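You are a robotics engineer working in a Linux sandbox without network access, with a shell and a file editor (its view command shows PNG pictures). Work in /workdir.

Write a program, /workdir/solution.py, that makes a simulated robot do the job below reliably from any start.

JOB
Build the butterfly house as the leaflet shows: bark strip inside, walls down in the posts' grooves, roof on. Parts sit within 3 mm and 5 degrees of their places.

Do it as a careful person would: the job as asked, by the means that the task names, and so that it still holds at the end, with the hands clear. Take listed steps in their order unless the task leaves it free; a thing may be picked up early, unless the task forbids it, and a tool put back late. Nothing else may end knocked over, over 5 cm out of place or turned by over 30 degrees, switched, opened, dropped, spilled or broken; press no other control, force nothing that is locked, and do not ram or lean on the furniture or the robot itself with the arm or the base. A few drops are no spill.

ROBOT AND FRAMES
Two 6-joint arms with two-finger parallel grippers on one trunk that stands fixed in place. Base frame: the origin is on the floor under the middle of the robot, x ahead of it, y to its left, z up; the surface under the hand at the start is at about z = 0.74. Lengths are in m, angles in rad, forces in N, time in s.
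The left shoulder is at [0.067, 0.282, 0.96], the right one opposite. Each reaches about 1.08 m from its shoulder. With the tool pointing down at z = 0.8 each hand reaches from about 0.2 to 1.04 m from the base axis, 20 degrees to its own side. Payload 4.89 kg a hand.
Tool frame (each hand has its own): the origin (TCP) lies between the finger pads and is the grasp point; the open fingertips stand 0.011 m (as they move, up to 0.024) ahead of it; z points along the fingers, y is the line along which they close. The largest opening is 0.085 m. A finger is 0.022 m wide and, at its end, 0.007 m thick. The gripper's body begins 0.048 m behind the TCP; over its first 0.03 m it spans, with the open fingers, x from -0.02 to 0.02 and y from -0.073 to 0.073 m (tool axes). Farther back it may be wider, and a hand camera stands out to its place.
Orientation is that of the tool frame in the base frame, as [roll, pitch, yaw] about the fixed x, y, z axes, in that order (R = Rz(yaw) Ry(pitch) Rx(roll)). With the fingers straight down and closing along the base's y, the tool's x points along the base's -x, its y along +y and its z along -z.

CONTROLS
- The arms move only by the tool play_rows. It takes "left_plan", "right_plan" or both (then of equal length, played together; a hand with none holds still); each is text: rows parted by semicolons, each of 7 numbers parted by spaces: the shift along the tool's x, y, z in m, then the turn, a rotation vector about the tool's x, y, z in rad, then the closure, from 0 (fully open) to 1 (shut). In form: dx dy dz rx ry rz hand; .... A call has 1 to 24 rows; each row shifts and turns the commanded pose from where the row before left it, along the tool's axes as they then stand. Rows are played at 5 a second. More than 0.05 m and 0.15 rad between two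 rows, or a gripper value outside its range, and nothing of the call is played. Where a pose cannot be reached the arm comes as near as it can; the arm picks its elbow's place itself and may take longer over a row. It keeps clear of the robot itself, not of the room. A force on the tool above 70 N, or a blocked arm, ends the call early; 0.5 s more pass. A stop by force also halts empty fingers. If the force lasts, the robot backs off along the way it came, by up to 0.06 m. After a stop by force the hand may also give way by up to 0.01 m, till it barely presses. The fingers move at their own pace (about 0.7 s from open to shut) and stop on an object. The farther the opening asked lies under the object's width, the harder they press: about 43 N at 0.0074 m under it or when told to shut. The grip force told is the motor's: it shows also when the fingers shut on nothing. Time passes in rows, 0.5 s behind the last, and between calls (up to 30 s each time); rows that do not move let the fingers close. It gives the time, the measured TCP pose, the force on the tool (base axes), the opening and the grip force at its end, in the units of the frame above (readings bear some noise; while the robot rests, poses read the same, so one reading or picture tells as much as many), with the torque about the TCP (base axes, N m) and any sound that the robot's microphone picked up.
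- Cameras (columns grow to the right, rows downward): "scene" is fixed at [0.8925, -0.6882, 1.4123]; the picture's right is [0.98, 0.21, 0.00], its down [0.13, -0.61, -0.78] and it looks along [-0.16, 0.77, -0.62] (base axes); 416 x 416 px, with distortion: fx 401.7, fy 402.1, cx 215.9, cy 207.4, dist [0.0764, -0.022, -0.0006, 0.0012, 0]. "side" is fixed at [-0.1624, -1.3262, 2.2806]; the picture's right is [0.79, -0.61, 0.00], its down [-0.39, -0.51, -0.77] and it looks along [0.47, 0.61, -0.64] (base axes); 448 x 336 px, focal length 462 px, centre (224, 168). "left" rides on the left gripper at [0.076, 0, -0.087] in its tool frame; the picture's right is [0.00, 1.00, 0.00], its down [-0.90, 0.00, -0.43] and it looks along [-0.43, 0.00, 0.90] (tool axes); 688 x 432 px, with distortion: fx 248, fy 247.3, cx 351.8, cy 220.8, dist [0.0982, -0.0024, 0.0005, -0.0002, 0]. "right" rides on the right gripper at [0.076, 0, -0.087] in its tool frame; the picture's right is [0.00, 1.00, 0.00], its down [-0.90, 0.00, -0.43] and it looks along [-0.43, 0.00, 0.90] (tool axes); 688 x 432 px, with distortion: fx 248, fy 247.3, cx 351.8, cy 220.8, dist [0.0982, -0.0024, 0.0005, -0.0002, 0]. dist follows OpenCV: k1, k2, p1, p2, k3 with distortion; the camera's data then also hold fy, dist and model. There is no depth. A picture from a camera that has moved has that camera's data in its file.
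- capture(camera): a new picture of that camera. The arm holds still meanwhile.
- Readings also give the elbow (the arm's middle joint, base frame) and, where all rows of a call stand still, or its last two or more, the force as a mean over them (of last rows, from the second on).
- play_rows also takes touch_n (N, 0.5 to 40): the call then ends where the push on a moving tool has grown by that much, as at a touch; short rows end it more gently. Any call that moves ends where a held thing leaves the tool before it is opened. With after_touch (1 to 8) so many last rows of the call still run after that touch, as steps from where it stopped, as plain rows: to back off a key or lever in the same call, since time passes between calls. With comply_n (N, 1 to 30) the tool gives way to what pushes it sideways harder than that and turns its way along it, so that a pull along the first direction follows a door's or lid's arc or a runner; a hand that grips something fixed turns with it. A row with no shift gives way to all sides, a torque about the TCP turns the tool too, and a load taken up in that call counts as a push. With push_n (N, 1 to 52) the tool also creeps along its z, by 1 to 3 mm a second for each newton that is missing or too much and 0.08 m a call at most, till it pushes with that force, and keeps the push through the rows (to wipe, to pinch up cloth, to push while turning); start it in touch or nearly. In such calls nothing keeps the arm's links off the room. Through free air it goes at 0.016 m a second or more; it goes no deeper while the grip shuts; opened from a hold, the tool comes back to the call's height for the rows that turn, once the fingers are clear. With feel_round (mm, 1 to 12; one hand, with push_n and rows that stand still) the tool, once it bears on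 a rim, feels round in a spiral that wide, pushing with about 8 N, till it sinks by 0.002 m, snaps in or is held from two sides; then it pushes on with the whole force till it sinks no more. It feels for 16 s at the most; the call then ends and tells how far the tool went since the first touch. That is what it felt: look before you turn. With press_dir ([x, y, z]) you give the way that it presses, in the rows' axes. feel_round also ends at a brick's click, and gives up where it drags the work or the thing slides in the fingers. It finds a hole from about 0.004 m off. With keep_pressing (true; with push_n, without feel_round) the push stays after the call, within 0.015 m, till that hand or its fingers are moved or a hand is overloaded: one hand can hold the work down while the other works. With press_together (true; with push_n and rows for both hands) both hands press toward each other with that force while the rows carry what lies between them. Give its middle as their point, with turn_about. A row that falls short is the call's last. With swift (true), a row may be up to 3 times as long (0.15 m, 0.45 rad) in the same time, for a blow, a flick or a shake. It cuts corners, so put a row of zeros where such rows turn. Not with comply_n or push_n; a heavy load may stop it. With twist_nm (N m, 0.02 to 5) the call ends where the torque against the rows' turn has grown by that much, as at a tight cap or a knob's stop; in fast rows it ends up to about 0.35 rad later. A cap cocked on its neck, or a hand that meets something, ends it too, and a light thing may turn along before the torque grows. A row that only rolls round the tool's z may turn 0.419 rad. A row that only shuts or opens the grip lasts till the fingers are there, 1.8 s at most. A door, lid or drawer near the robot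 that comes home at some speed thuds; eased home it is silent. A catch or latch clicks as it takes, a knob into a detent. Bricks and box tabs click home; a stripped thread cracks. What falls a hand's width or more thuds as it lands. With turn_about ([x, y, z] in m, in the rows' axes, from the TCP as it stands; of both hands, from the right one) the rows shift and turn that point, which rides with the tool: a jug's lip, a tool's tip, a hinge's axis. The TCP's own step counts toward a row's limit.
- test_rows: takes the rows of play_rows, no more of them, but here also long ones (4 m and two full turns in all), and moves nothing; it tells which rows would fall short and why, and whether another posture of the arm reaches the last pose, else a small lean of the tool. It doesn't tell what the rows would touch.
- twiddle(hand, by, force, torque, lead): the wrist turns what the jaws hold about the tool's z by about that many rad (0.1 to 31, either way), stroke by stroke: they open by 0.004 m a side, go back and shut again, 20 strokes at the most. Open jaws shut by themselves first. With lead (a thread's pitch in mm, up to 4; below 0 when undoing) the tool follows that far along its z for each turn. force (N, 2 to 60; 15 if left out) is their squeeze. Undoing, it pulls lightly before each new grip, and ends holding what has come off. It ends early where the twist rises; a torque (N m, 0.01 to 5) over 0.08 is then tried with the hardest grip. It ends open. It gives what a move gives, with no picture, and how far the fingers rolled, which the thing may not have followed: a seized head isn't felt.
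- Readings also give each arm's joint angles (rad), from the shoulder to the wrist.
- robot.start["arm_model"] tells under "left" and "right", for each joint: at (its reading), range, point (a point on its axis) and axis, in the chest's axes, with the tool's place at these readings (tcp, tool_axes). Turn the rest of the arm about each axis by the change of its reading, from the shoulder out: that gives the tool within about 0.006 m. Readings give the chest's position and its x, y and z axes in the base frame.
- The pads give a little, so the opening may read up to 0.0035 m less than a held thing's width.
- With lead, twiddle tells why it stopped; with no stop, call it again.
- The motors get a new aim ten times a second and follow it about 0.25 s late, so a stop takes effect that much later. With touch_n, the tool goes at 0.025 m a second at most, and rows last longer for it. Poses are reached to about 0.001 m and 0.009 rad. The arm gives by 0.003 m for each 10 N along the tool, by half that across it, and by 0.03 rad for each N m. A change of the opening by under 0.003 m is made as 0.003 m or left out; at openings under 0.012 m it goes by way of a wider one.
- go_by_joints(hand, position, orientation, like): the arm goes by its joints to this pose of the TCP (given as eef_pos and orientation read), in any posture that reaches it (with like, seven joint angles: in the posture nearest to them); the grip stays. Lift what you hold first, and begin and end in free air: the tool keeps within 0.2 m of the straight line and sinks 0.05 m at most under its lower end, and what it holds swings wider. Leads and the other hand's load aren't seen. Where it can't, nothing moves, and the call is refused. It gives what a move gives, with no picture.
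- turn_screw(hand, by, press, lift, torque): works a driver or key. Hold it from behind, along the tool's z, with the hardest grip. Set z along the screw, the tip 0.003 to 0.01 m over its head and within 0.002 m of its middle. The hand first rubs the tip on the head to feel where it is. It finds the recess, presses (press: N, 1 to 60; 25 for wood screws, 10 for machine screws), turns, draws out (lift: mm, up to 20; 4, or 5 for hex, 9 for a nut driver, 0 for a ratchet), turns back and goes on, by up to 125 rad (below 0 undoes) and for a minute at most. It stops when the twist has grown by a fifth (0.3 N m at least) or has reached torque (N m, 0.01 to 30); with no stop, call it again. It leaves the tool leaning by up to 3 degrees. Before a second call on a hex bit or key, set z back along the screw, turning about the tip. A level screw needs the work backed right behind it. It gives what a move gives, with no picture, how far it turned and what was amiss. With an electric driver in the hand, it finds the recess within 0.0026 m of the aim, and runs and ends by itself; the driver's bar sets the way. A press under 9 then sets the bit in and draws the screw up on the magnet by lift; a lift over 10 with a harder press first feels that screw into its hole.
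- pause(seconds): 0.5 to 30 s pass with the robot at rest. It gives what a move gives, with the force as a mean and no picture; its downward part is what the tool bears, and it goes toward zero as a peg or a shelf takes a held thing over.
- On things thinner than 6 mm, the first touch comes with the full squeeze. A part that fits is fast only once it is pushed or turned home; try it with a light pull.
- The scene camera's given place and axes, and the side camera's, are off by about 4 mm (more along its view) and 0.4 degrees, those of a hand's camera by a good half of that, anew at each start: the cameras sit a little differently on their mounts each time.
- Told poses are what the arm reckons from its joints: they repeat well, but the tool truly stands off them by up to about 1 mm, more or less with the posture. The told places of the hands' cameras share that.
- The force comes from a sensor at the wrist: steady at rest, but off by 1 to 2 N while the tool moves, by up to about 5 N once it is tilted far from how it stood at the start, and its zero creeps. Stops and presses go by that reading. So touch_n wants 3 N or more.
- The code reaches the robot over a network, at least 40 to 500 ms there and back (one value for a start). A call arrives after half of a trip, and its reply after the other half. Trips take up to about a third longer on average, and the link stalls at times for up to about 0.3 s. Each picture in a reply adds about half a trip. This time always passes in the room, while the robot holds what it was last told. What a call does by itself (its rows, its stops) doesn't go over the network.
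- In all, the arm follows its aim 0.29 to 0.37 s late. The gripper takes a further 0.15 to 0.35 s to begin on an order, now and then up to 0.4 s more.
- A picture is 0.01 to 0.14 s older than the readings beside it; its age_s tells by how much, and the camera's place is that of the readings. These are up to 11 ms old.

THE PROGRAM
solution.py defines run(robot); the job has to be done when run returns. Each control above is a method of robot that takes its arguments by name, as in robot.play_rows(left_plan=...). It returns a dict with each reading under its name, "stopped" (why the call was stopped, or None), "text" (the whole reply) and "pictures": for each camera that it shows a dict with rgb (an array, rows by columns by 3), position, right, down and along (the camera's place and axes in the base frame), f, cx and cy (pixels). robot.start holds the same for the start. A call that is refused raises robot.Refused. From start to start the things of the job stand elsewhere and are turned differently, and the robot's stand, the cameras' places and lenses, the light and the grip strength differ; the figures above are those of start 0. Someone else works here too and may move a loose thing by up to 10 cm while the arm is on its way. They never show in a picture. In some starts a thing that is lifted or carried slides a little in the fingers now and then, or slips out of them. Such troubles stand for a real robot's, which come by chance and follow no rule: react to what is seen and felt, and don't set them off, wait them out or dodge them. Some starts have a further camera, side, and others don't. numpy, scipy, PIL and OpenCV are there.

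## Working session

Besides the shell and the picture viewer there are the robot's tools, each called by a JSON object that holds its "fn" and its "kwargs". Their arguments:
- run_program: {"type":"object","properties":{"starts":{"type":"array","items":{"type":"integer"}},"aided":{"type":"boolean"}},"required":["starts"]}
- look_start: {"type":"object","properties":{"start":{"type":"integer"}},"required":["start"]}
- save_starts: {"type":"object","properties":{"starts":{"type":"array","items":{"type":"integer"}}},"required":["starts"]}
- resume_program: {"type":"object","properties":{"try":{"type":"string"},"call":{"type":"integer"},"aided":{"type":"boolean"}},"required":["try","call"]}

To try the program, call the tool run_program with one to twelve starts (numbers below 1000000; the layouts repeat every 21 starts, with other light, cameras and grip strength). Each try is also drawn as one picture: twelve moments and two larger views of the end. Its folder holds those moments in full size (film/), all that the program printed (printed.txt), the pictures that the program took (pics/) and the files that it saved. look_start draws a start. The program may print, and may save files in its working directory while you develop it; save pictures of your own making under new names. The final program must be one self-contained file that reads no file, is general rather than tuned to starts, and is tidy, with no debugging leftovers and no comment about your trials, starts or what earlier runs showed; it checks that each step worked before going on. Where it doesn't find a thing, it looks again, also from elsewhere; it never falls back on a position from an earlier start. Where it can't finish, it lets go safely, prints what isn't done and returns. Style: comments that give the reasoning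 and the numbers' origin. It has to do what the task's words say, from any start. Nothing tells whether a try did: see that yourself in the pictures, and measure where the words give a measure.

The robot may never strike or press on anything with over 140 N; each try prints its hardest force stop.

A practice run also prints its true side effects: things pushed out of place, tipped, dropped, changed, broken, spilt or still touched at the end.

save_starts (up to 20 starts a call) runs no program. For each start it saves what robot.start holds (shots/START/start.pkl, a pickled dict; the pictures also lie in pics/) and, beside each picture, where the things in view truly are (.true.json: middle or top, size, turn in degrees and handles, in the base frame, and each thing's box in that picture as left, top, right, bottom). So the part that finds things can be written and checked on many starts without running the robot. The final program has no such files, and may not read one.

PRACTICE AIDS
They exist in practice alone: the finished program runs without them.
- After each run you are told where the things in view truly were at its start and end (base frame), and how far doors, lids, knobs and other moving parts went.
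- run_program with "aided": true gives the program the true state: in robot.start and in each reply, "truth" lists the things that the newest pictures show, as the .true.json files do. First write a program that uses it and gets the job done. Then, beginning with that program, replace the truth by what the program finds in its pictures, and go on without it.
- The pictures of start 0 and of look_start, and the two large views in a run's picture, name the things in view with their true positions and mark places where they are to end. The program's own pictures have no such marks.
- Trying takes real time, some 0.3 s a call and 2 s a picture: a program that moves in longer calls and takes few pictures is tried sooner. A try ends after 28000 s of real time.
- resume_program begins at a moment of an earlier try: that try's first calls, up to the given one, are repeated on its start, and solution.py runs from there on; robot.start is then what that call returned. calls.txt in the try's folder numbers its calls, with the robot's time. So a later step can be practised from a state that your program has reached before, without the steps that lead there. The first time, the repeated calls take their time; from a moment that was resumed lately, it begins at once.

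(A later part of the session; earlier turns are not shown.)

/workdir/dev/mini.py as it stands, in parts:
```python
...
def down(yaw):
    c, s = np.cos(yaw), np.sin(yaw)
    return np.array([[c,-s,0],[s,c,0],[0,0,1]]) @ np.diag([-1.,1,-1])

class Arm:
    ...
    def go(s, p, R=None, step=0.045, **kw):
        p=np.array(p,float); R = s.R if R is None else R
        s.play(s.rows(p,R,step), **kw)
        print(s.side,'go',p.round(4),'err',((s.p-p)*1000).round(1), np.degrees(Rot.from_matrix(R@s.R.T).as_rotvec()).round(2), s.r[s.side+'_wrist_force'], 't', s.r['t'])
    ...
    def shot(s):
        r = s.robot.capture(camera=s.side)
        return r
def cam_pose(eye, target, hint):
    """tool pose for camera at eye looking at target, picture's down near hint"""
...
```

{"fn": "run_program", "kwargs": {"starts": [8], "aided": true}}

```text
start 8: the program ran to its end; ended at 16 s after 16 calls; force stops 0; side effects: none; picture: runs/003_start8/film.png
truly, at the start (base frame, m): cedar floor board middle [0.769, -0.032, 0.75], turned 77.0 degrees; grooved post middle [0.915, 0.354, 0.822], turned 106.0 degrees; grooved post middle [0.93, 0.301, 0.822], turned -164.0 degrees; grooved post middle [0.945, 0.248, 0.822], turned 106.0 degrees; grooved post middle [0.96, 0.195, 0.822], turned 16.0 degrees; bark strip middle [0.839, 0.141, 0.792], turned -143.0 degrees; yellow wall panel middle [0.692, -0.246, 0.807], turned -85.0 degrees; green wall panel middle [0.703, -0.365, 0.807], turned -85.0 degrees; green wall panel middle [0.802, -0.236, 0.807], turned -85.0 degrees; blue wall panel middle [0.812, -0.356, 0.807], turned -85.0 degrees; red roof middle [0.738, 0.299, 0.778], turned -107.0 degrees; wall holder middle [0.752, -0.301, 0.755],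 turned -85.0 degrees; leaflet middle [1.096, -0.173, 0.873], turned -84.0 degrees
truly, at the end (base frame, m): cedar floor board middle [0.769, -0.032, 0.75], turned 77.0 degrees; grooved post middle [0.915, 0.354, 0.822], turned 106.0 degrees; grooved post middle [0.93, 0.301, 0.822], turned -164.0 degrees; grooved post middle [0.945, 0.248, 0.822], turned 106.0 degrees; grooved post middle [0.96, 0.195, 0.822], turned 16.0 degrees; bark strip middle [0.839, 0.141, 0.792], turned -143.0 degrees; yellow wall panel middle [0.692, -0.246, 0.807], turned -85.0 degrees; green wall panel middle [0.703, -0.365, 0.807], turned -85.0 degrees; green wall panel middle [0.802, -0.236, 0.807], turned -85.0 degrees; blue wall panel middle [0.812, -0.356, 0.807], turned -85.0 degrees; red roof middle [0.738, 0.299, 0.778], turned -107.0 degrees; leaflet middle [1.096, -0.173, 0.873], turned -84.0 degrees; wall holder middle [0.752, -0.301, 0.755], turned -85.0 degrees; white paint tin middle [1.21, -0.61, 0.776], turned -124.0 degrees
llow wall panel', [0.692, -0.246, 0.807], -85.0), ('green wall panel', [0.703, -0.365, 0.807], -85.0), ('green wall panel', [0.802, -0.236, 0.807], -85.0), ('blue wall panel', [0.812, -0.356, 0.807], -85.0), ('red roof', [0.738, 0.299, 0.778], -107.0), ('wall holder', [0.752, -0.301, 0.755], -85.0), ('leaflet', [1.096, -0.173, 0.873], -84.0)]
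right go [ 0.7  -0.25  1.08] err [-0.1 -0.1  0.1] [0. 0. 0.] [-0.5, 0.2, -0.5] t 1.2
grip 0.085 0.0851 0.0 [-0.4, 0.2, -0.5]
right go [ 0.96   -0.1873  1.0067] err [ 0.1  0.5 -0.1] [ 0.1  -0.17 -0.18] [-1.2, -0.5, -0.2] t 4.8
taken
dict_keys(['stopped', 'text', 'taken', 'truth', 'pictures'])
right go [ 1.0962 -0.0724  1.0255] err [-75.3 -62.9 -11.1] [ 0.09 -0.06 -0.23] [-0.8, -0.3, -0.3] t 6.4
right go [ 1.1171 -0.2713  1.0255] err [-91.9 126.4  -9.5] [-0.22  0.42 -0.21] [-1.3, 0.0, -0.1] t 7.8
right go [ 1.0505 -0.0772  0.96  ] err [-24.8 -61.   48.4] [-0.23  0.48 -0.21] [-1.0, -0.6, 0.1] t 9.1
right go [ 1.0714 -0.2761  0.96  ] err [-4.7  8.6  2.9] [-0.13  0.44 -0.15] [-0.9, 0.0, -0.5] t 11.2
right go [ 1.0106 -0.0814  0.9027] err [0.9 0.6 0.4] [0.26 0.19 0.34] [-0.8, -0.8, -0.2] t 13.5
right go [ 1.0315 -0.2803  0.9027] err [-0.4 -0.6 -1.1] [-0.32 -0.1  -0.12] [-0.7, 0.1, -0.3] t 15.7
t: 15.7
left_eef_pos: [0.5816, 0.3154, 1.0871]
left_orientation: [-3.141, 0.0, 3.14]
left_wrist_force: [0.5, -1.5, 0.2]
left_wrist_torque: [0.22, 0.07, 0.0]
left_opening: 0.0851
left_grasp_force: 0.1
left_joint angles: [-0.058, 0.063, 0.0, 1.649, 1.712, 1.569, -0.059]
left_elbow: [0.087, 0.4138, 1.384]
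right_eef_pos: [1.0311, -0.2809, 0.9016]
right_orientation: [3.135, 0.513, -3.038]
right_wrist_force: [-0.7, 0.1, -0.3]
right_wrist_torque: [-0.02, -0.07, 0.02]
right_opening: 0.0851
right_grasp_force: 0.0
right_joint angles: [-0.01, 1.115, 0.0, 0.67, 2.295, 1.508, -0.099]
right_elbow: [0.4419, -0.417, 1.1469]
right joints allow a turn about the tool's z of: [3.142, -2.967]
chest position: [0.0, -0.0001, 0.96]
chest axes: [[1.0, -0.0002, 0.0], [0.0002, 1.0, 0.0001], [0.0, -0.0001, 1.0]] dict_keys(['stopped', 'text', 't', 'left_eef_pos', 'left_orientation', 'left_wrist_force', 'left_wrist_torque', 'left_opening', 'left_grasp_force', 'left_joint angles', 'left_elbow', 'right_eef_pos', 'right_orientation', 'right_wrist_force', 'right_wrist_torque', 'right_opening', 'right_grasp_force', 'right_joint angles', 'right_elbow', "right joints allow a turn about the tool's z of", 'chest position', 'chest axes', 'truth', 'pictures']) dict_keys([])
```

```bash
cd /workdir; ls runs/003_start8 runs/003_start8/pics; cat runs/003_start8/calls.txt | cut -c1-200; python3 -c "
import cv2,glob,numpy as np
fs=sorted(glob.glob('runs/003_start8/pics/*right.png'));print(fs)
ims=[cv2.imread(f)[::-1,::-1] for f in fs[-7:]]
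ims.append(ims[0]*0)
cv2.imwrite('tmp/a.png',np.vstack([np.hstack(ims[i:i+2]) for i in range(0,8,2)]))
"
```

```text
runs/003_start8:
calls.txt
film
film.png
pics
printed.txt
solution.py

runs/003_start8/pics:
000_left.json
000_left.png
000_right.json
000_right.png
000_scene.json
000_scene.png
000_side.json
000_side.png
004_right.json
004_right.png
007_right.json
007_right.png
009_right.json
009_right.png
011_right.json
011_right.png
013_right.json
013_right.png
016_right.json
016_right.png
018_right.json
018_right.png
1 1.2 s play_rows
2 2.5 s play_rows
3 4.8 s play_rows
4 4.9 s capture
5 6.4 s play_rows
6 6.6 s capture
7 7.8 s play_rows
8 7.9 s capture
9 9.1 s play_rows
10 9.3 s capture
11 11.2 s play_rows
12 11.4 s capture
13 13.5 s play_rows
14 13.7 s capture
15 15.7 s play_rows
16 15.8 s capture
['runs/003_start8/pics/000_right.png', 'runs/003_start8/pics/004_right.png', 'runs/003_start8/pics/007_right.png', 'runs/003_start8/pics/009_right.png', 'runs/003_start8/pics/011_right.png', 'runs/003_start8/pics/013_right.png', 'runs/003_start8/pics/016_right.png', 'runs/003_start8/pics/018_right.png']
```

View /workdir/tmp/a.png

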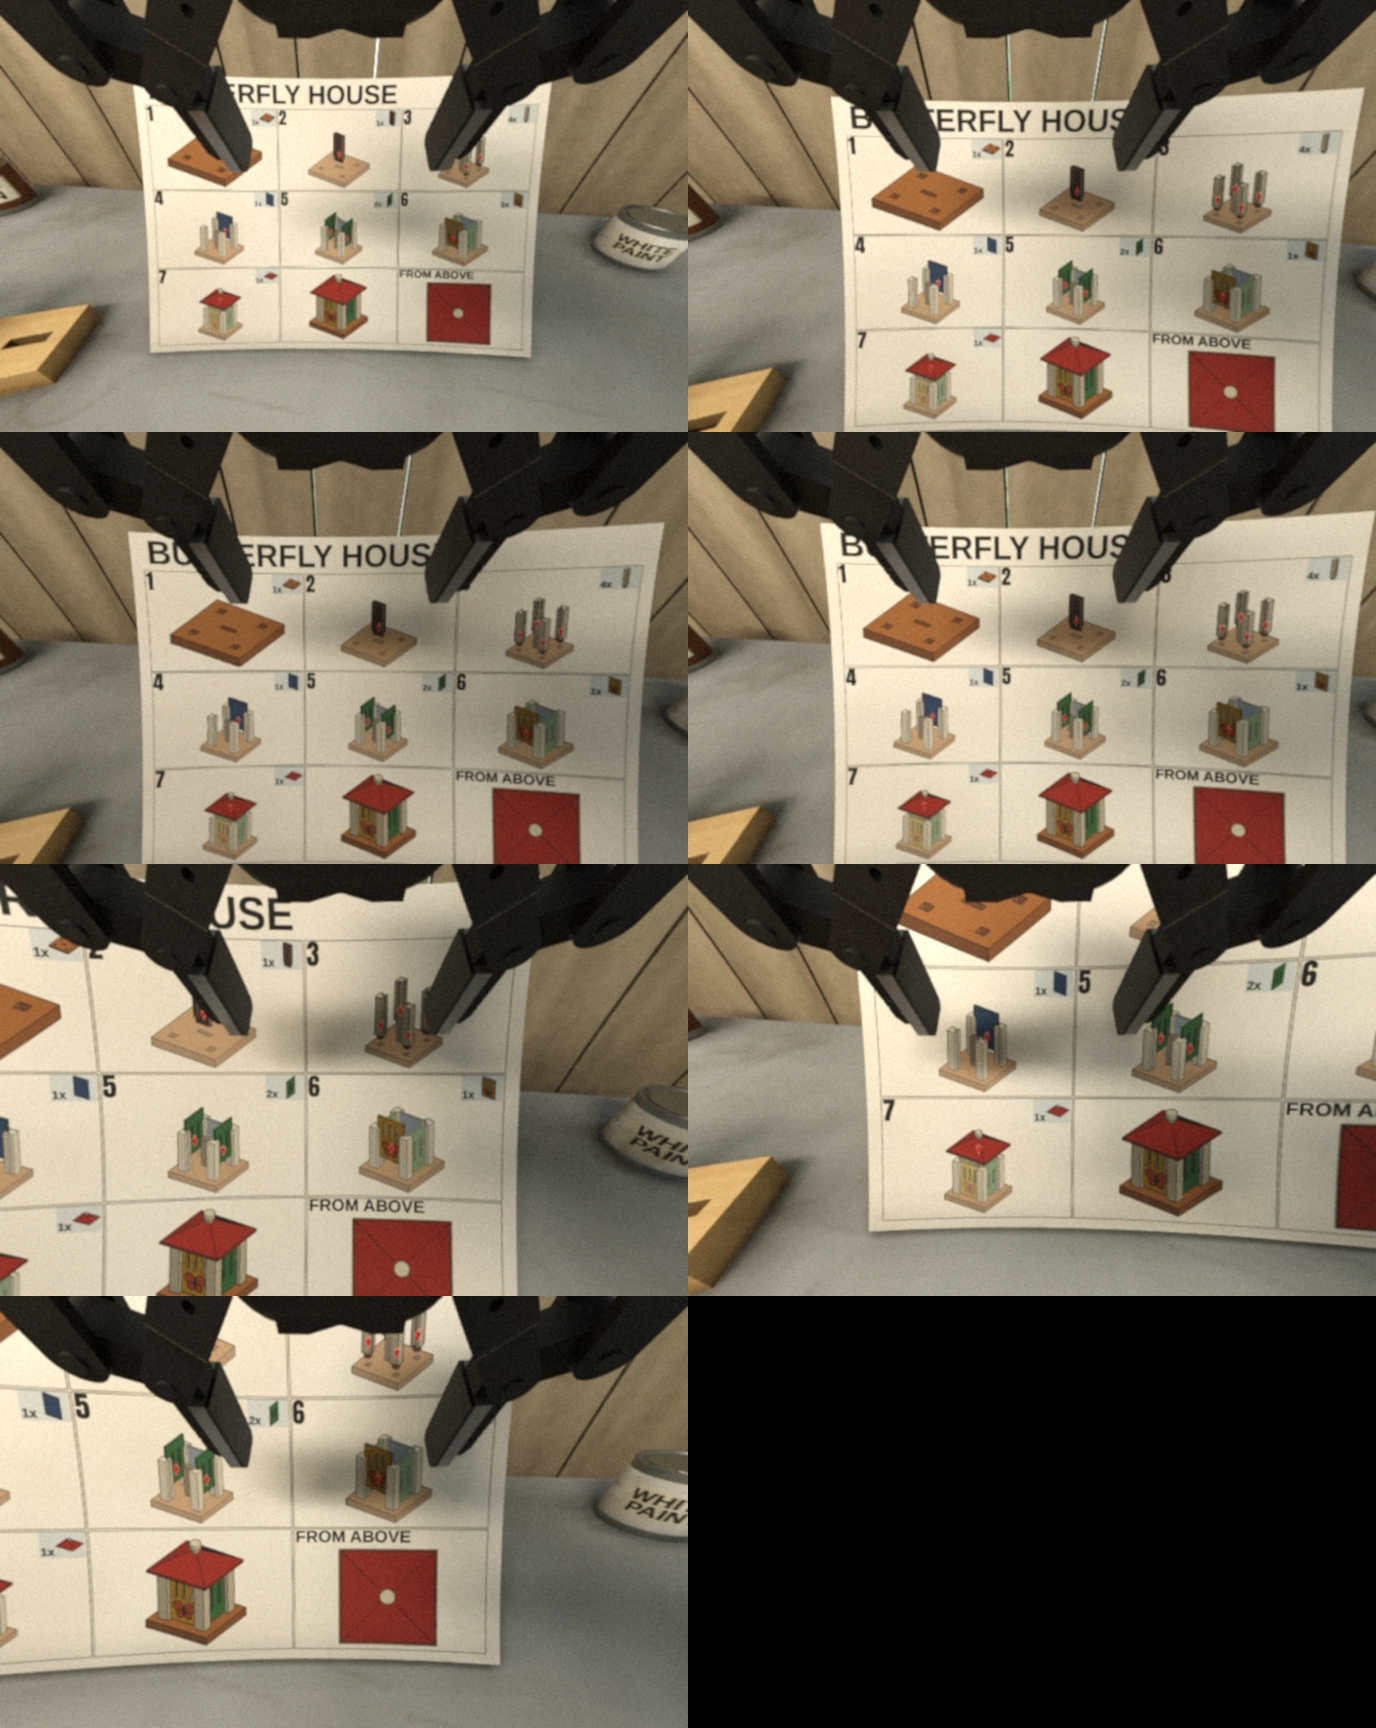

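```bash
cd /workdir; python3 -c "
import cv2,glob,numpy as np
L=lambda n: cv2.imread(f'runs/003_start8/pics/{n}_right.png')[::-1,::-1]
def crop(n,x,y,w=130): 
    c=L(n)[max(0,y-w//2):y+w//2,max(0,x-w//2):x+w//2]
    return cv2.resize(c,(480,480),interpolation=cv2.INTER_CUBIC)
ims=[crop('011',233,198),crop('011',388,198,100),crop('011',555,198,100),crop('016',290,185,110),crop('013',208,285,110),crop('013',405,280,110),crop('016',290,305,110),crop('018',195,295,120),crop('013',405,155,110)]
cv2.imwrite('tmp/a.png',np.vstack([np.hstack(ims[i:i+3]) for i in range(0,9,3)]))
"
```

```text
(no output)
```

View /workdir/tmp/a.png

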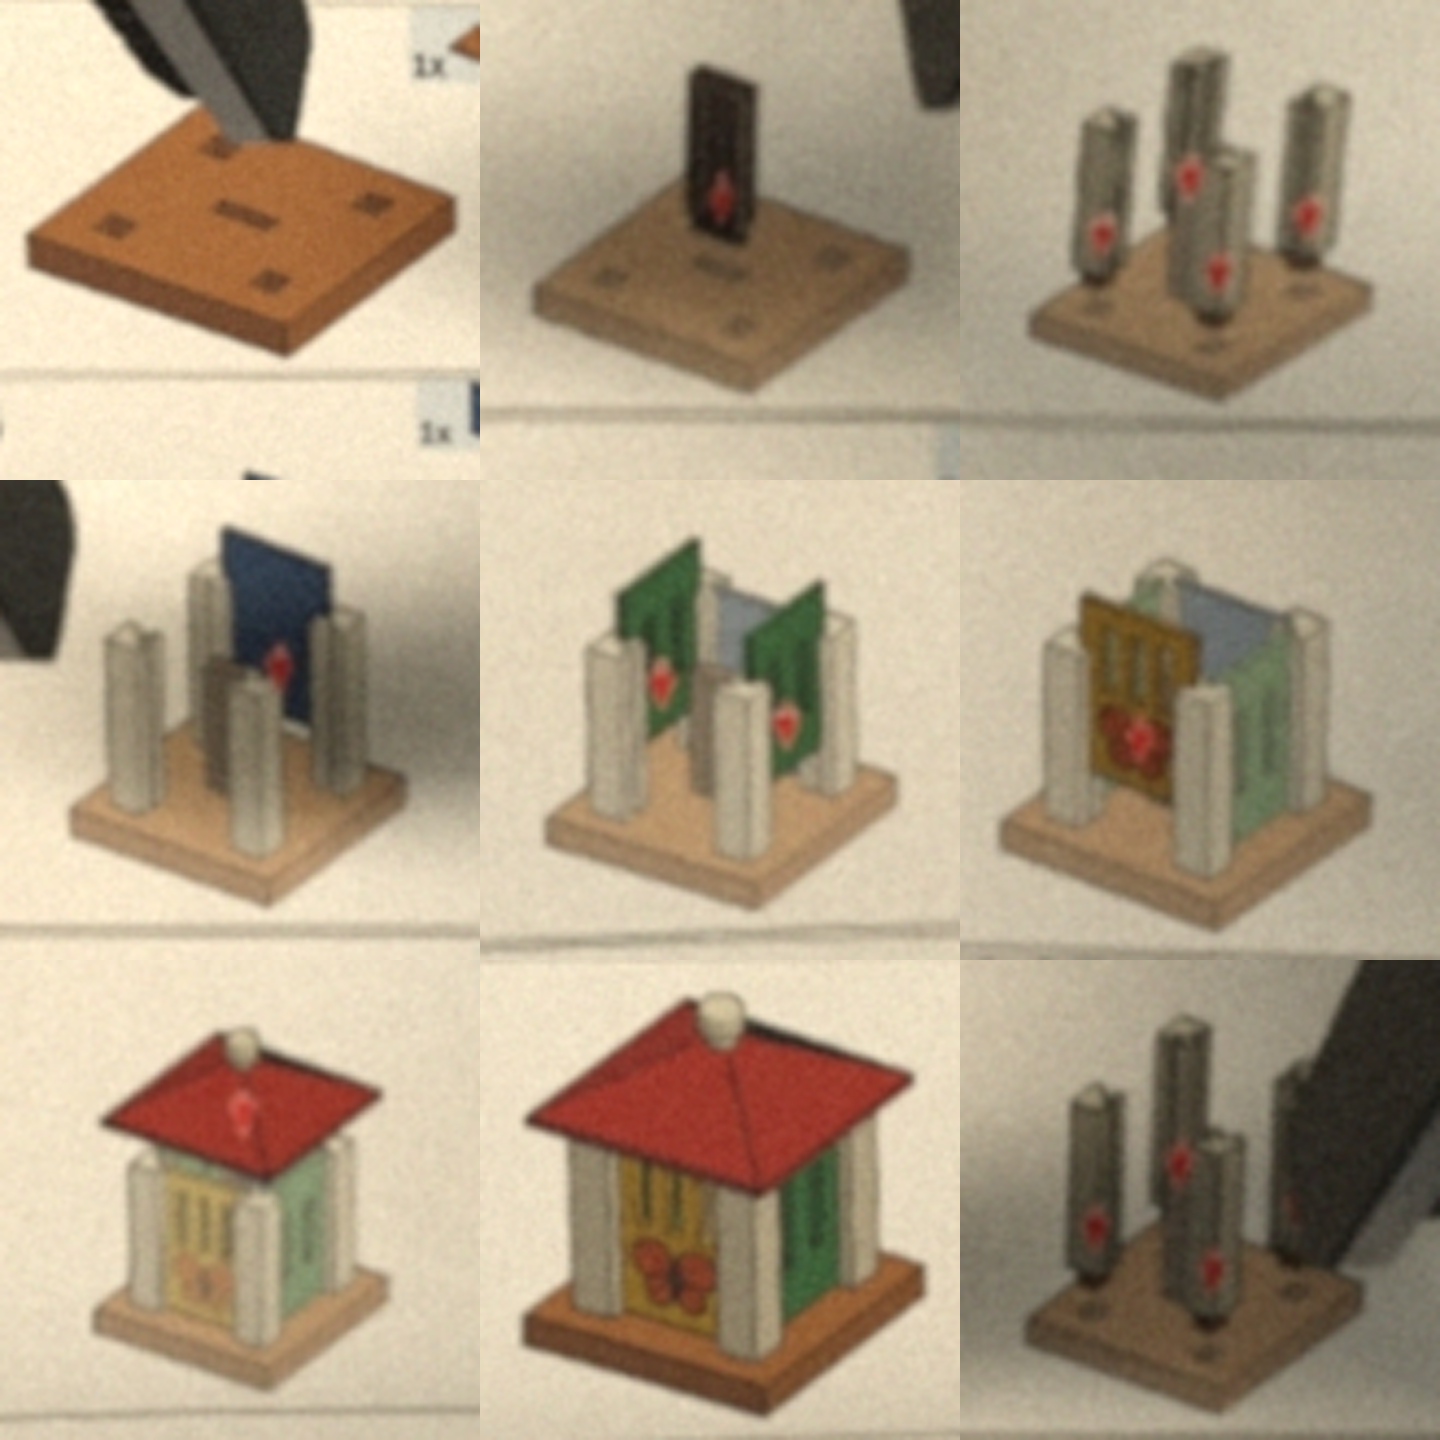

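```bash
cd /workdir; cat dev/mini.py > solution.py; cat >> solution.py <<'EOF'
def run(robot):
    T={}
    for t in robot.start['truth']: T.setdefault(t['name'],[]).append(t)
    print(robot.start['truth'])
    A = Arm(robot,'right'); L=Arm(robot,'left')
    log=[]
    def look(A,eye,tgt,hint=(1,0,0)):
        p,R=cam_pose(np.array(eye),np.array(tgt),hint); A.go(p,R); r=A.shot(); log.append((A.side,dict(A.r),r))
    c=np.array(T['cedar floor board'][0]['centre'])+[0,0,0.01]
    look(A,c+[-0.05,0,0.3],c)
    look(A,c+[-0.03,0,0.17],c+[0.02,0,0])
    c=np.array([0.752, -0.301, 0.867])
    A.go(A.p+[0,0,0.12])
    look(A,c+[-0.05,0,0.22],c)
    look(A,c+[-0.2,0,0.14],c+[0,0,-0.02])
    look(A,c+[-0.1,0.14,0.15],c+[0,0,-0.02])
    A.go([0.6,-0.3,1.05],down(0))
    c=np.array([0.9375,0.2745,0.89])
    look(L,c+[-0.05,0,0.22],c)
    look(L,c+[-0.03,0.05,0.15],c+[0,0.05,0])
    look(L,c+[-0.02,-0.055,0.15],c+[0.02,-0.055,0])
    look(L,c+[-0.17,-0.05,0.08],c+[0.0,0,-0.02],(0,0,1))
    c=np.array(T['bark strip'][0]['centre'])+[0,0,0.053]
    L.go([0.75,0.15,1.0],down(0))
    look(L,c+[-0.03,0,0.15],c)
    look(L,c+[-0.15,0,0.08],c,(0,0,1))
    c=np.array(T['red roof'][0]['centre'])
    L.go([0.7,0.3,0.95],down(0))
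    look(L,c+[-0.03,0,0.2],c)
    look(L,c+[-0.15,0,0.12],c,(0,0,1))
    L.go([0.5,0.3,0.9])
    look(L,c+[-0.24,0,0.0],c,(0,0,1))
    pickle.dump(log,open('log.pkl','wb'))
EOF
```

```text
(no output)
```

{"fn": "run_program", "kwargs": {"starts": [8], "aided": true}}

```text
start 8: the program ran to its end; ended at 39 s after 33 calls; force stops 0; side effects: none; picture: runs/004_start8/film.png
truly, at the start (base frame, m): cedar floor board middle [0.769, -0.032, 0.75], turned 77.0 degrees; grooved post middle [0.915, 0.354, 0.822], turned 106.0 degrees; grooved post middle [0.93, 0.301, 0.822], turned -164.0 degrees; grooved post middle [0.945, 0.248, 0.822], turned 106.0 degrees; grooved post middle [0.96, 0.195, 0.822], turned 16.0 degrees; bark strip middle [0.839, 0.141, 0.792], turned -143.0 degrees; yellow wall panel middle [0.692, -0.246, 0.807], turned -85.0 degrees; green wall panel middle [0.703, -0.365, 0.807], turned -85.0 degrees; green wall panel middle [0.802, -0.236, 0.807], turned -85.0 degrees; blue wall panel middle [0.812, -0.356, 0.807], turned -85.0 degrees; red roof middle [0.738, 0.299, 0.778], turned -107.0 degrees; wall holder middle [0.752, -0.301, 0.755], turned -85.0 degrees; leaflet middle [1.096, -0.173, 0.873], turned -84.0 degrees
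truly, at the end (base frame, m): cedar floor board middle [0.769, -0.032, 0.75], turned 77.0 degrees; grooved post middle [0.915, 0.354, 0.822], turned 106.0 degrees; grooved post middle [0.93, 0.301, 0.822], turned -164.0 degrees; grooved post middle [0.945, 0.248, 0.822], turned 106.0 degrees; grooved post middle [0.96, 0.195, 0.822], turned 16.0 degrees; bark strip middle [0.839, 0.141, 0.792], turned -143.0 degrees; yellow wall panel middle [0.692, -0.246, 0.807], turned -85.0 degrees; green wall panel middle [0.703, -0.365, 0.807], turned -85.0 degrees; green wall panel middle [0.802, -0.236, 0.807], turned -85.0 degrees; blue wall panel middle [0.812, -0.356, 0.807], turned -85.0 degrees; red roof middle [0.738, 0.299, 0.778], turned -107.0 degrees; wall holder middle [0.752, -0.301, 0.755], turned -85.0 degrees; post holder middle [0.946, 0.243, 0.755], turned -74.0 degrees
 'centre': [0.802, -0.236, 0.807], 'size': [0.079, 0.006, 0.119], 'yaw': -85.0, 'tilt': 0, 'foot_top_z': [0.748, 0.867]}, {'name': 'blue wall panel', 'centre': [0.812, -0.356, 0.807], 'size': [0.079, 0.006, 0.119], 'yaw': -85.0, 'tilt': 0, 'foot_top_z': [0.748, 0.867]}, {'name': 'red roof', 'centre': [0.738, 0.299, 0.778], 'size': [0.144, 0.144, 0.077], 'yaw': -107.0, 'tilt': 0, 'foot_top_z': [0.74, 0.817]}, {'name': 'wall holder', 'centre': [0.752, -0.301, 0.755], 'size': [0.23, 0.15, 0.03], 'yaw': -85.0, 'tilt': 0, 'foot_top_z': [0.74, 0.77]}, {'name': 'leaflet', 'centre': [1.096, -0.173, 0.873], 'size': [0.42, 0.193, 0.265], 'yaw': -84.0, 'tilt': 0, 'foot_top_z': [0.74, 1.005]}]
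right go [ 0.7679 -0.032   0.9554] err [-0.3  0.7  0.2] [ 0.2   0.09 -0.02] [0.1, 0.2, -0.1] t 2.3
right go [ 0.8002 -0.032   0.832 ] err [ 0.2 -0.3  0.4] [-0.32 -0.13 -0.04] [-0.3, 0.4, 0.0] t 4.0
right go [ 0.8004 -0.0323  0.9524] err [-0.8  0.7 -0.8] [-0.    0.17  0.  ] [-0.1, 0.2, -0.7] t 5.7
right go [ 0.757  -0.301   0.9854] err [ 0.4 -0.7  1. ] [-0.2  -0.04  0.01] [0.1, 0.4, -0.5] t 8.0
right go [ 0.6583 -0.301   0.9618] err [0.4 0.1 0.4] [ 0.34 -0.02 -0.16] [-0.4, 0.1, 0.1] t 10.2
right go [ 0.7263 -0.2172  0.9487] err [-0.2  0.1 -0. ] [-0.19  0.18  0.01] [-0.6, -0.1, -0.4] t 12.5
right go [ 0.6  -0.3   1.05] err [0.1 0.4 0.5] [ 0.09 -0.11  0.09] [-0.5, 0.3, -0.3] t 14.6
left go [0.9425 0.2745 1.0084] err [-74.1   8.8  14.8] [0.21 2.94 0.17] [0.8, 0.4, 0.1] t 17.2
left go [0.9598 0.3245 0.937 ] err [-89.5 -39.3  83.3] [0.2  4.43 0.05] [0.6, 0.6, 0.6] t 18.6
left go [0.9762 0.2195 0.9405] err [-103.6   63.8   76.7] [0.2  0.92 0.05] [0.7, -0.3, 0.8] t 19.9
left go [0.8751 0.2562 0.9424] err [-0.3 -0.3  1. ] [0.13 0.14 0.03] [1.6, -1.1, 2.4] t 22.4
left go [0.75 0.15 1.  ] err [ 0.6 -0.7 -0.2] [-0.32  0.29 -0.09] [0.9, 0.5, 0.3] t 24.5
left go [0.8613 0.141  0.892 ] err [-2.4  0.5 -1.4] [0.2  0.13 0.04] [1.2, 0.2, -0.1] t 26.3
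left go [0.8018 0.141  0.9001] err [ 1.9 -0.6  1. ] [-0.02 -0.69  0.01] [1.4, -1.6, 2.7] t 28.9
left go [0.7  0.3  0.95] err [-1.4 -0.2 -0.4] [ 0.09  0.46 -0.21] [1.0, 0.0, 1.0] t 31.0
left go [0.7552 0.299  0.8726] err [-0.3  0.1 -0.9] [ 0.03 -0.3  -0.22] [1.0, -0.1, 0.6] t 32.5
left go [0.6943 0.299  0.8528] err [0.8 0.4 0.4] [-0.34 -0.02  0.16] [2.3, -1.3, 1.8] t 34.8
left go [0.5 0.3 0.9] err [-0.4  0.8 -0.6] [ 0.    0.23 -0.06] [1.4, -0.7, 2.1] t 37.0
left go [0.6093 0.299  0.8091] err [-0.4 -1.   0.4] [ 0.01 -0.29 -0.01] [3.5, -2.7, 5.1] t 38.8
```

```bash
cd /workdir; python3 -c "
import cv2,glob,numpy as np
fs=sorted(f for f in glob.glob('runs/004_start8/pics/*.png') if '000' not in f);print(fs)
ims=[cv2.imread(f) for f in fs]
cv2.imwrite('tmp/a.png',np.vstack([np.hstack(ims[i:i+2]) for i in range(0,6,2)]))
cv2.imwrite('tmp/b.png',np.vstack([np.hstack(ims[i:i+2]) for i in range(6,14,2)]))
"
```

```text
['runs/004_start8/pics/002_right.png', 'runs/004_start8/pics/004_right.png', 'runs/004_start8/pics/008_right.png', 'runs/004_start8/pics/010_right.png', 'runs/004_start8/pics/013_right.png', 'runs/004_start8/pics/016_left.png', 'runs/004_start8/pics/019_left.png', 'runs/004_start8/pics/021_left.png', 'runs/004_start8/pics/023_left.png', 'runs/004_start8/pics/027_left.png', 'runs/004_start8/pics/029_left.png', 'runs/004_start8/pics/033_left.png', 'runs/004_start8/pics/035_left.png', 'runs/004_start8/pics/039_left.png']
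```

View /workdir/tmp/a.png

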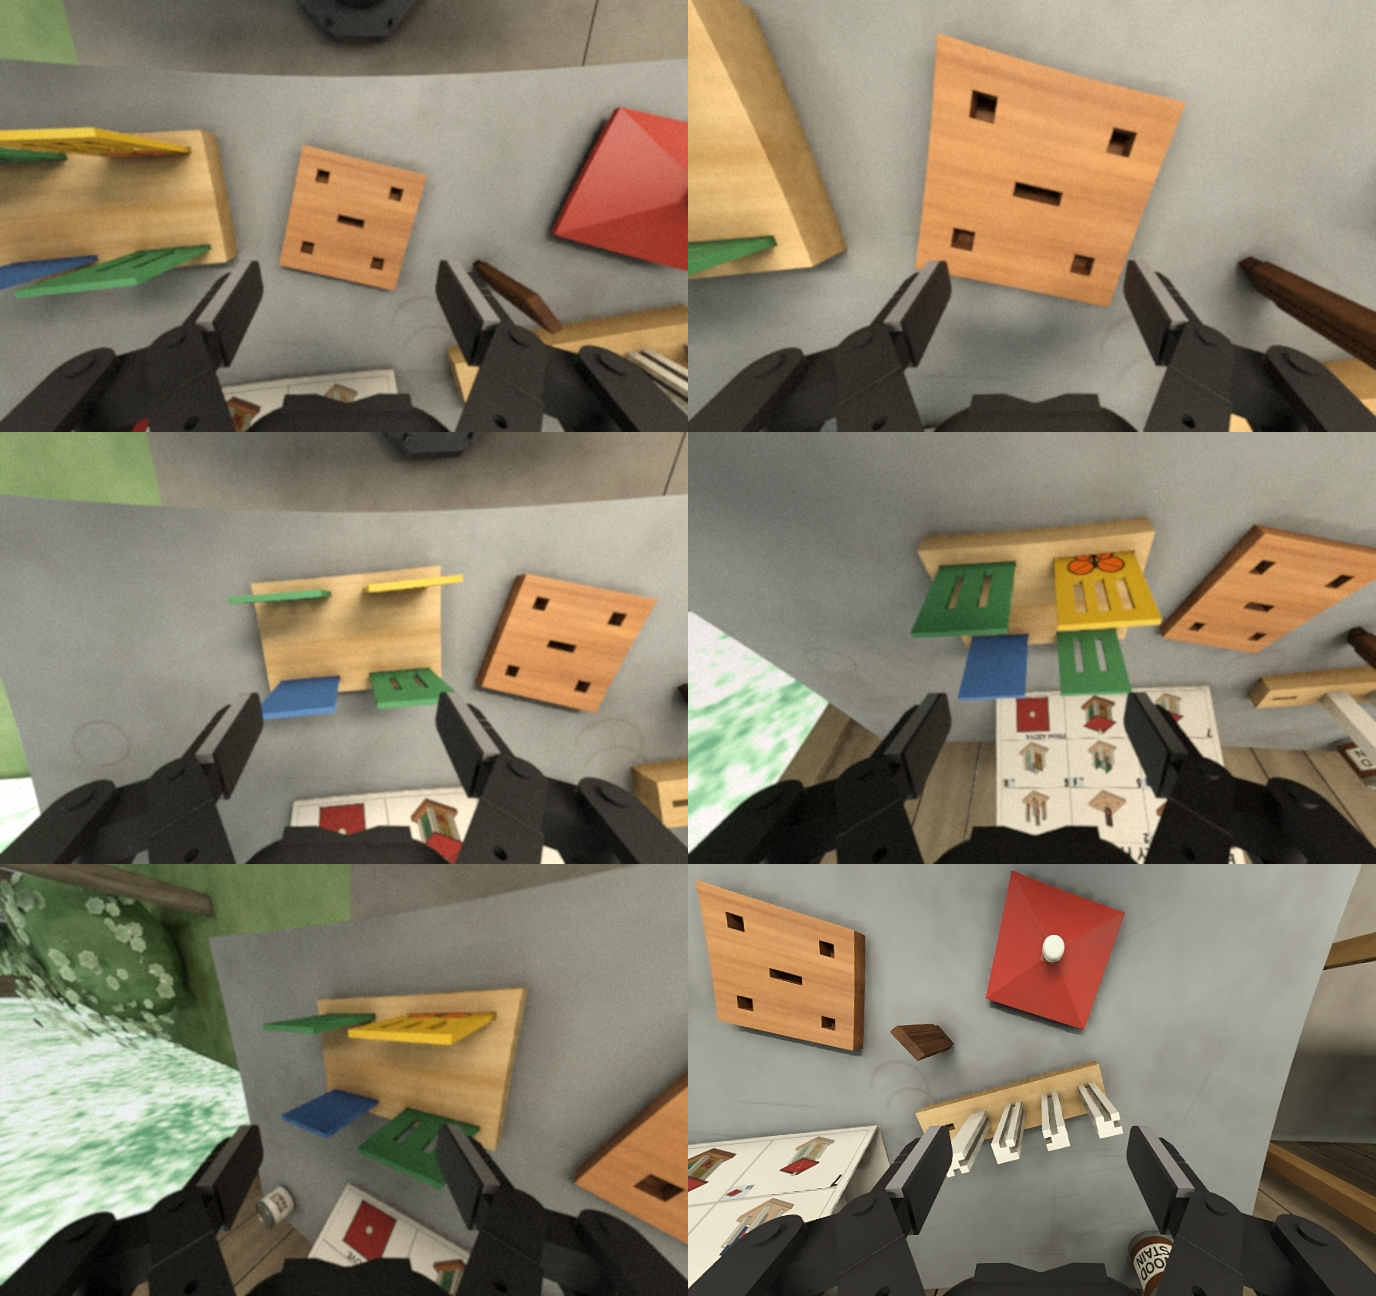

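View /workdir/tmp/b.png

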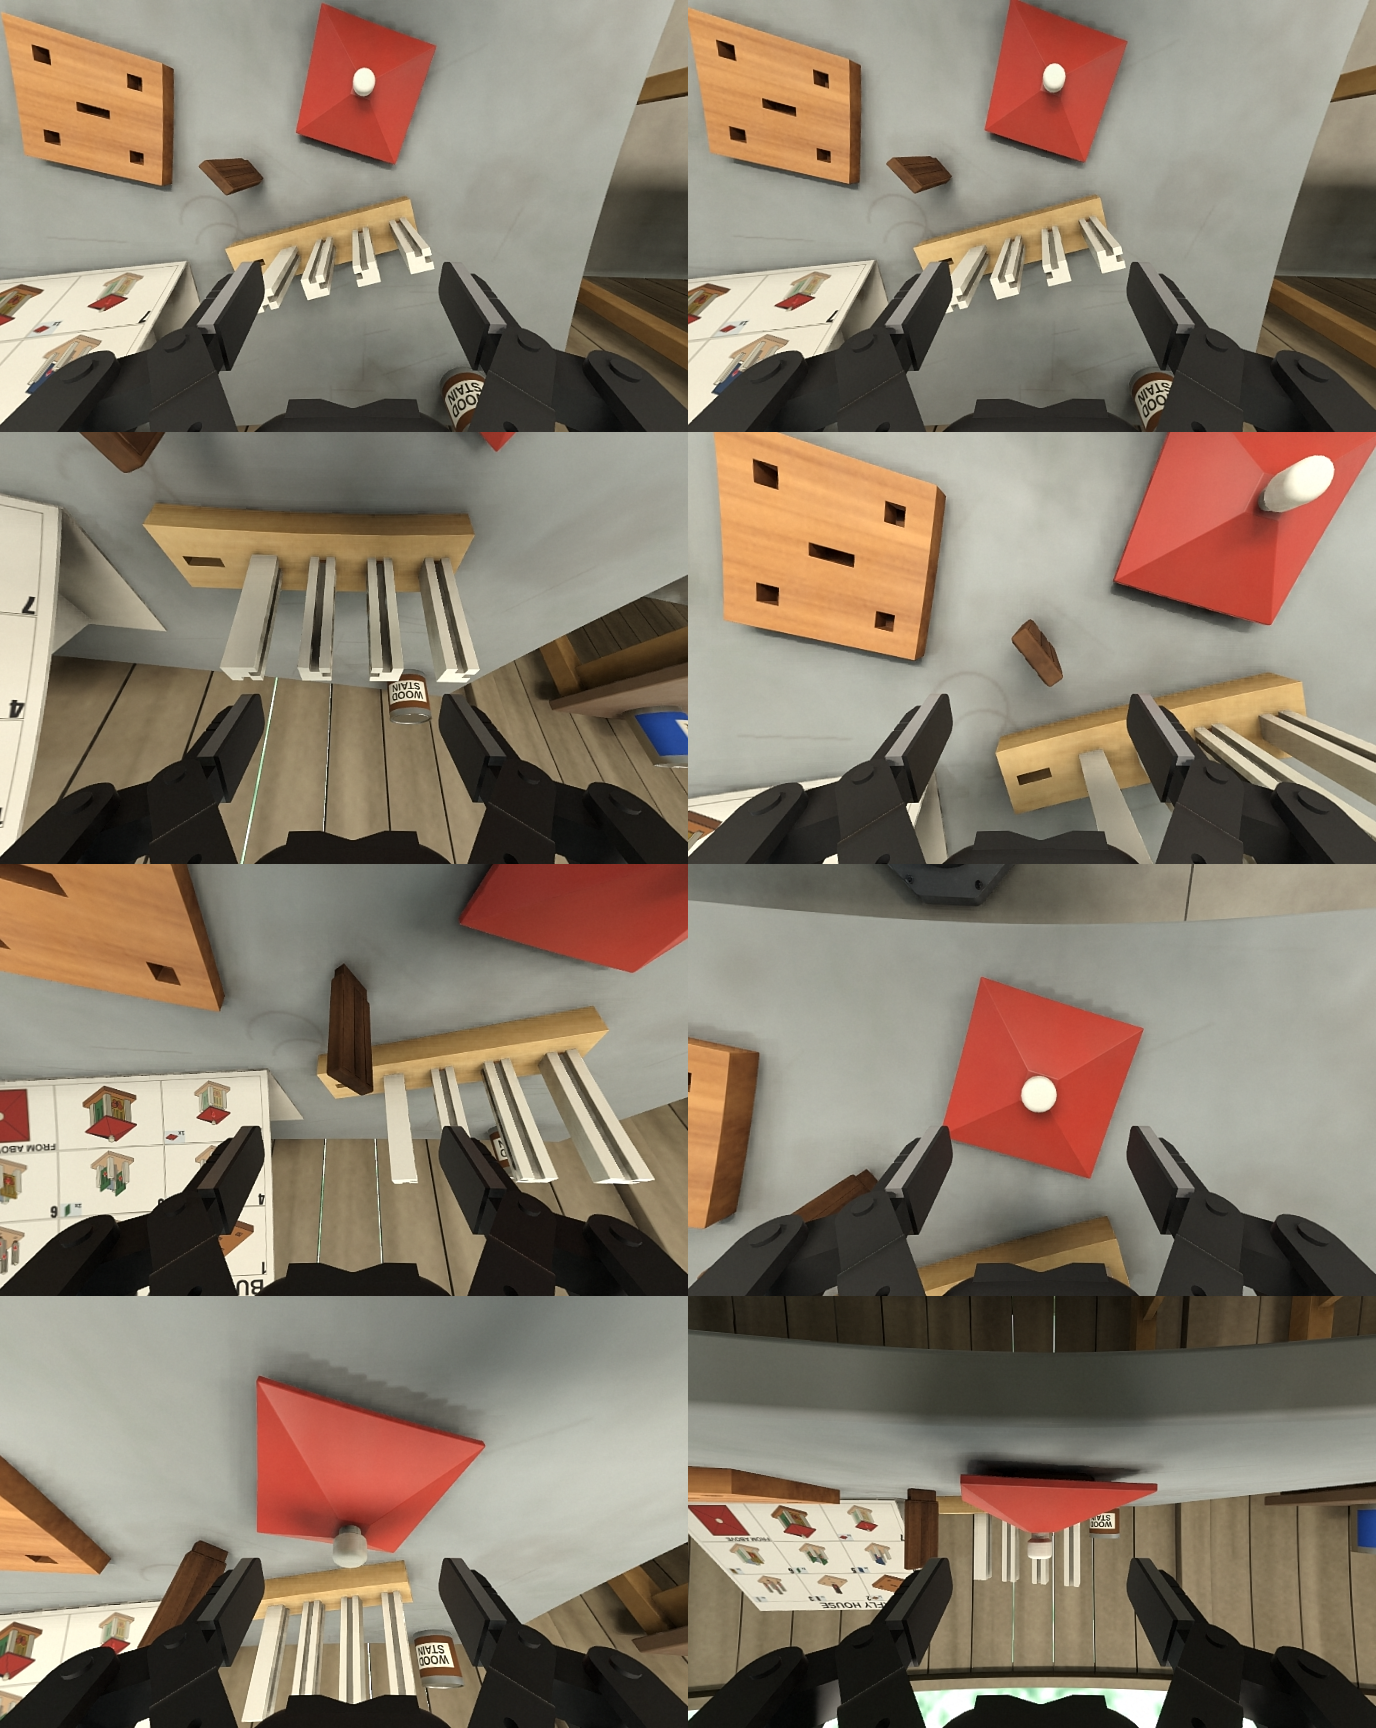

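View /workdir/runs/004_start8/film.png

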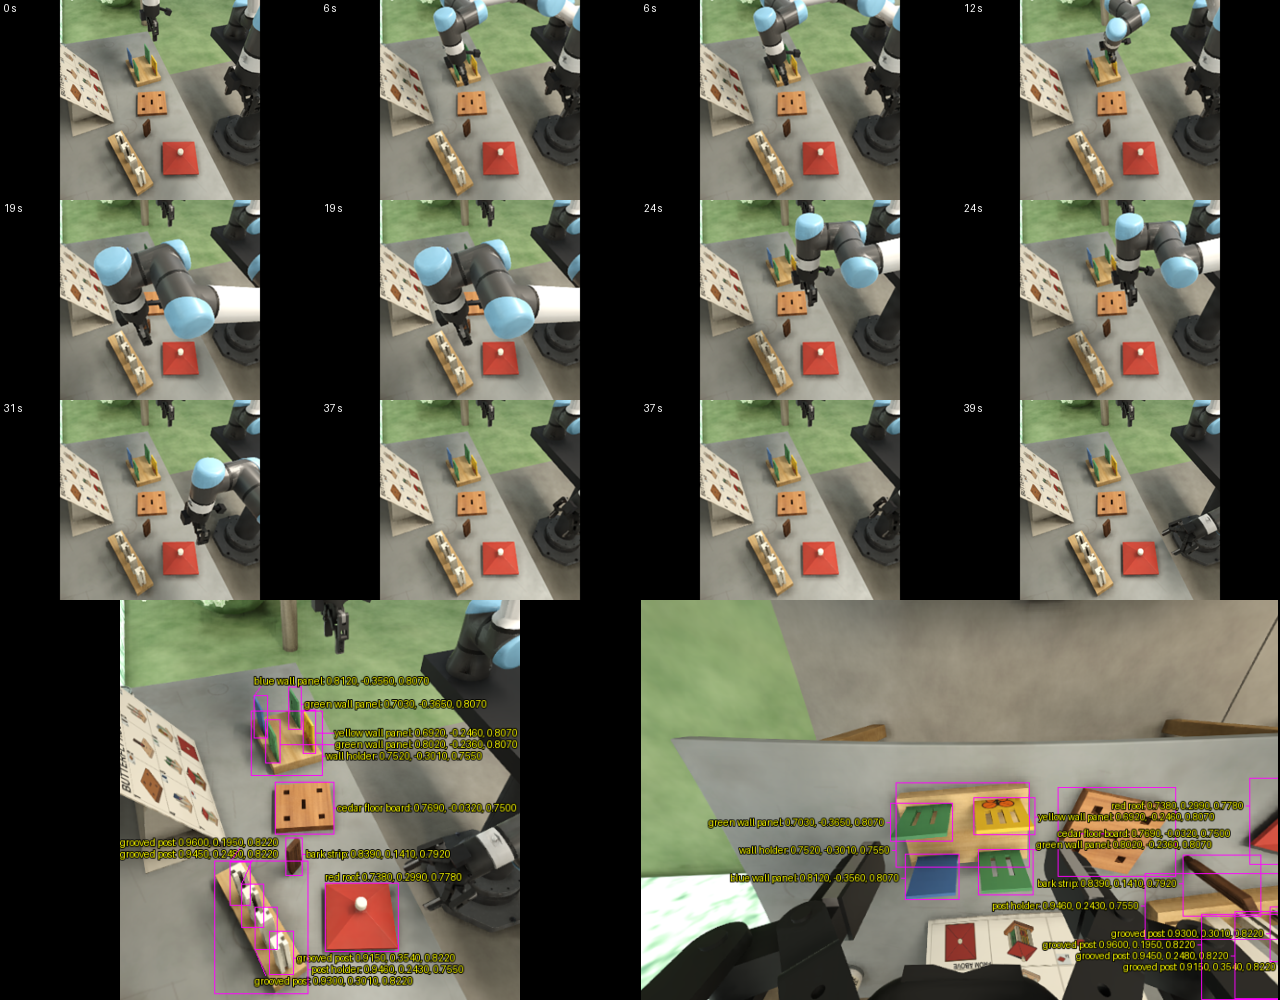

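```bash
cd /workdir; cat > dev/tools.py <<'EOF'
import numpy as np, cv2, json, glob, pickle
from scipy.spatial.transform import Rotation as Rot
def load(png):
    d=json.load(open(png.replace('.png','.json')))
    d['rgb']=cv2.imread(png)[:,:,::-1].copy()
    return d
def camRt(d):
    C=np.column_stack([d['right'],d['down'],d['along']]); u,_,vt=np.linalg.svd(C)
    return u@vt, np.array(d['position'],float)
def proj(d,P,Rt=None):
    C,t=Rt or camRt(d)
    q=(np.asarray(P)-t)@C
    x=q[...,0]/q[...,2]; y=q[...,1]/q[...,2]
    k1,k2,p1,p2,k3=d.get('dist',[0]*5)
    r2=x*x+y*y; g=1+r2*(k1+r2*(k2+r2*k3))
    xd=x*g+2*p1*x*y+p2*(r2+2*x*x); yd=y*g+p1*(r2+2*y*y)+2*p2*x*y
    return np.stack([d['f']*xd+d['cx'],d.get('fy',d['f'])*yd+d['cy']],-1)
def rect(d,o,u,v,w,h,res,Rt=None,off=0.5):
    a=(np.arange(int(w/res))+0.5)*res-w/2; b=(np.arange(int(h/res))+0.5)*res-h/2
    P=np.array(o)+a[None,:,None]*np.array(u)+b[:,None,None]*np.array(v)
    m=(proj(d,P,Rt)-off).astype(np.float32)
    return cv2.remap(d['rgb'],m[...,0],m[...,1],cv2.INTER_CUBIC)
def grid(im,res,step=0.01):
    im=im.copy(); h,w=im.shape[:2]; o=im.copy()
    for k in range(-30,31):
        x=int(round(w/2+k*step/res)); y=int(round(h/2+k*step/res))
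        c=(255,0,255) if k==0 else (0,255,255)
        cv2.line(o,(x,0),(x,h),c,1); cv2.line(o,(0,y),(w,y),c,1)
    return cv2.addWeighted(im,0.7,o,0.3,0)
def save(name,im): cv2.imwrite(name,np.ascontiguousarray(im[:,:,::-1]))
def ax(deg):
    y=np.radians(deg); return np.array([np.cos(y),np.sin(y),0]),np.array([-np.sin(y),np.cos(y),0])
EOF
python3 -c "
import sys; sys.path.insert(0,'dev')
from tools import *
R='runs/004_start8/pics/'
u,v=ax(77)
a=[grid(rect(load(R+n+'.png'),[0.769,-0.032,0.76],u,-v,0.18,0.18,0.00025),0.00025) for n in ('004_right','027_left')]
u,v=ax(-107)
b=[grid(rect(load(R+'033_left.png'),[0.738,0.299,0.752],u,-v,0.18,0.18,0.00025),0.00025),grid(rect(load(R+'039_left.png'),[0.738,0.299,0.79],[0,-1,0],[0,0,-1],0.18,0.18,0.00025),0.00025)]
save('tmp/a.png',np.vstack([np.hstack(a),np.hstack(b)]))
"
```

```text
(no output)
```

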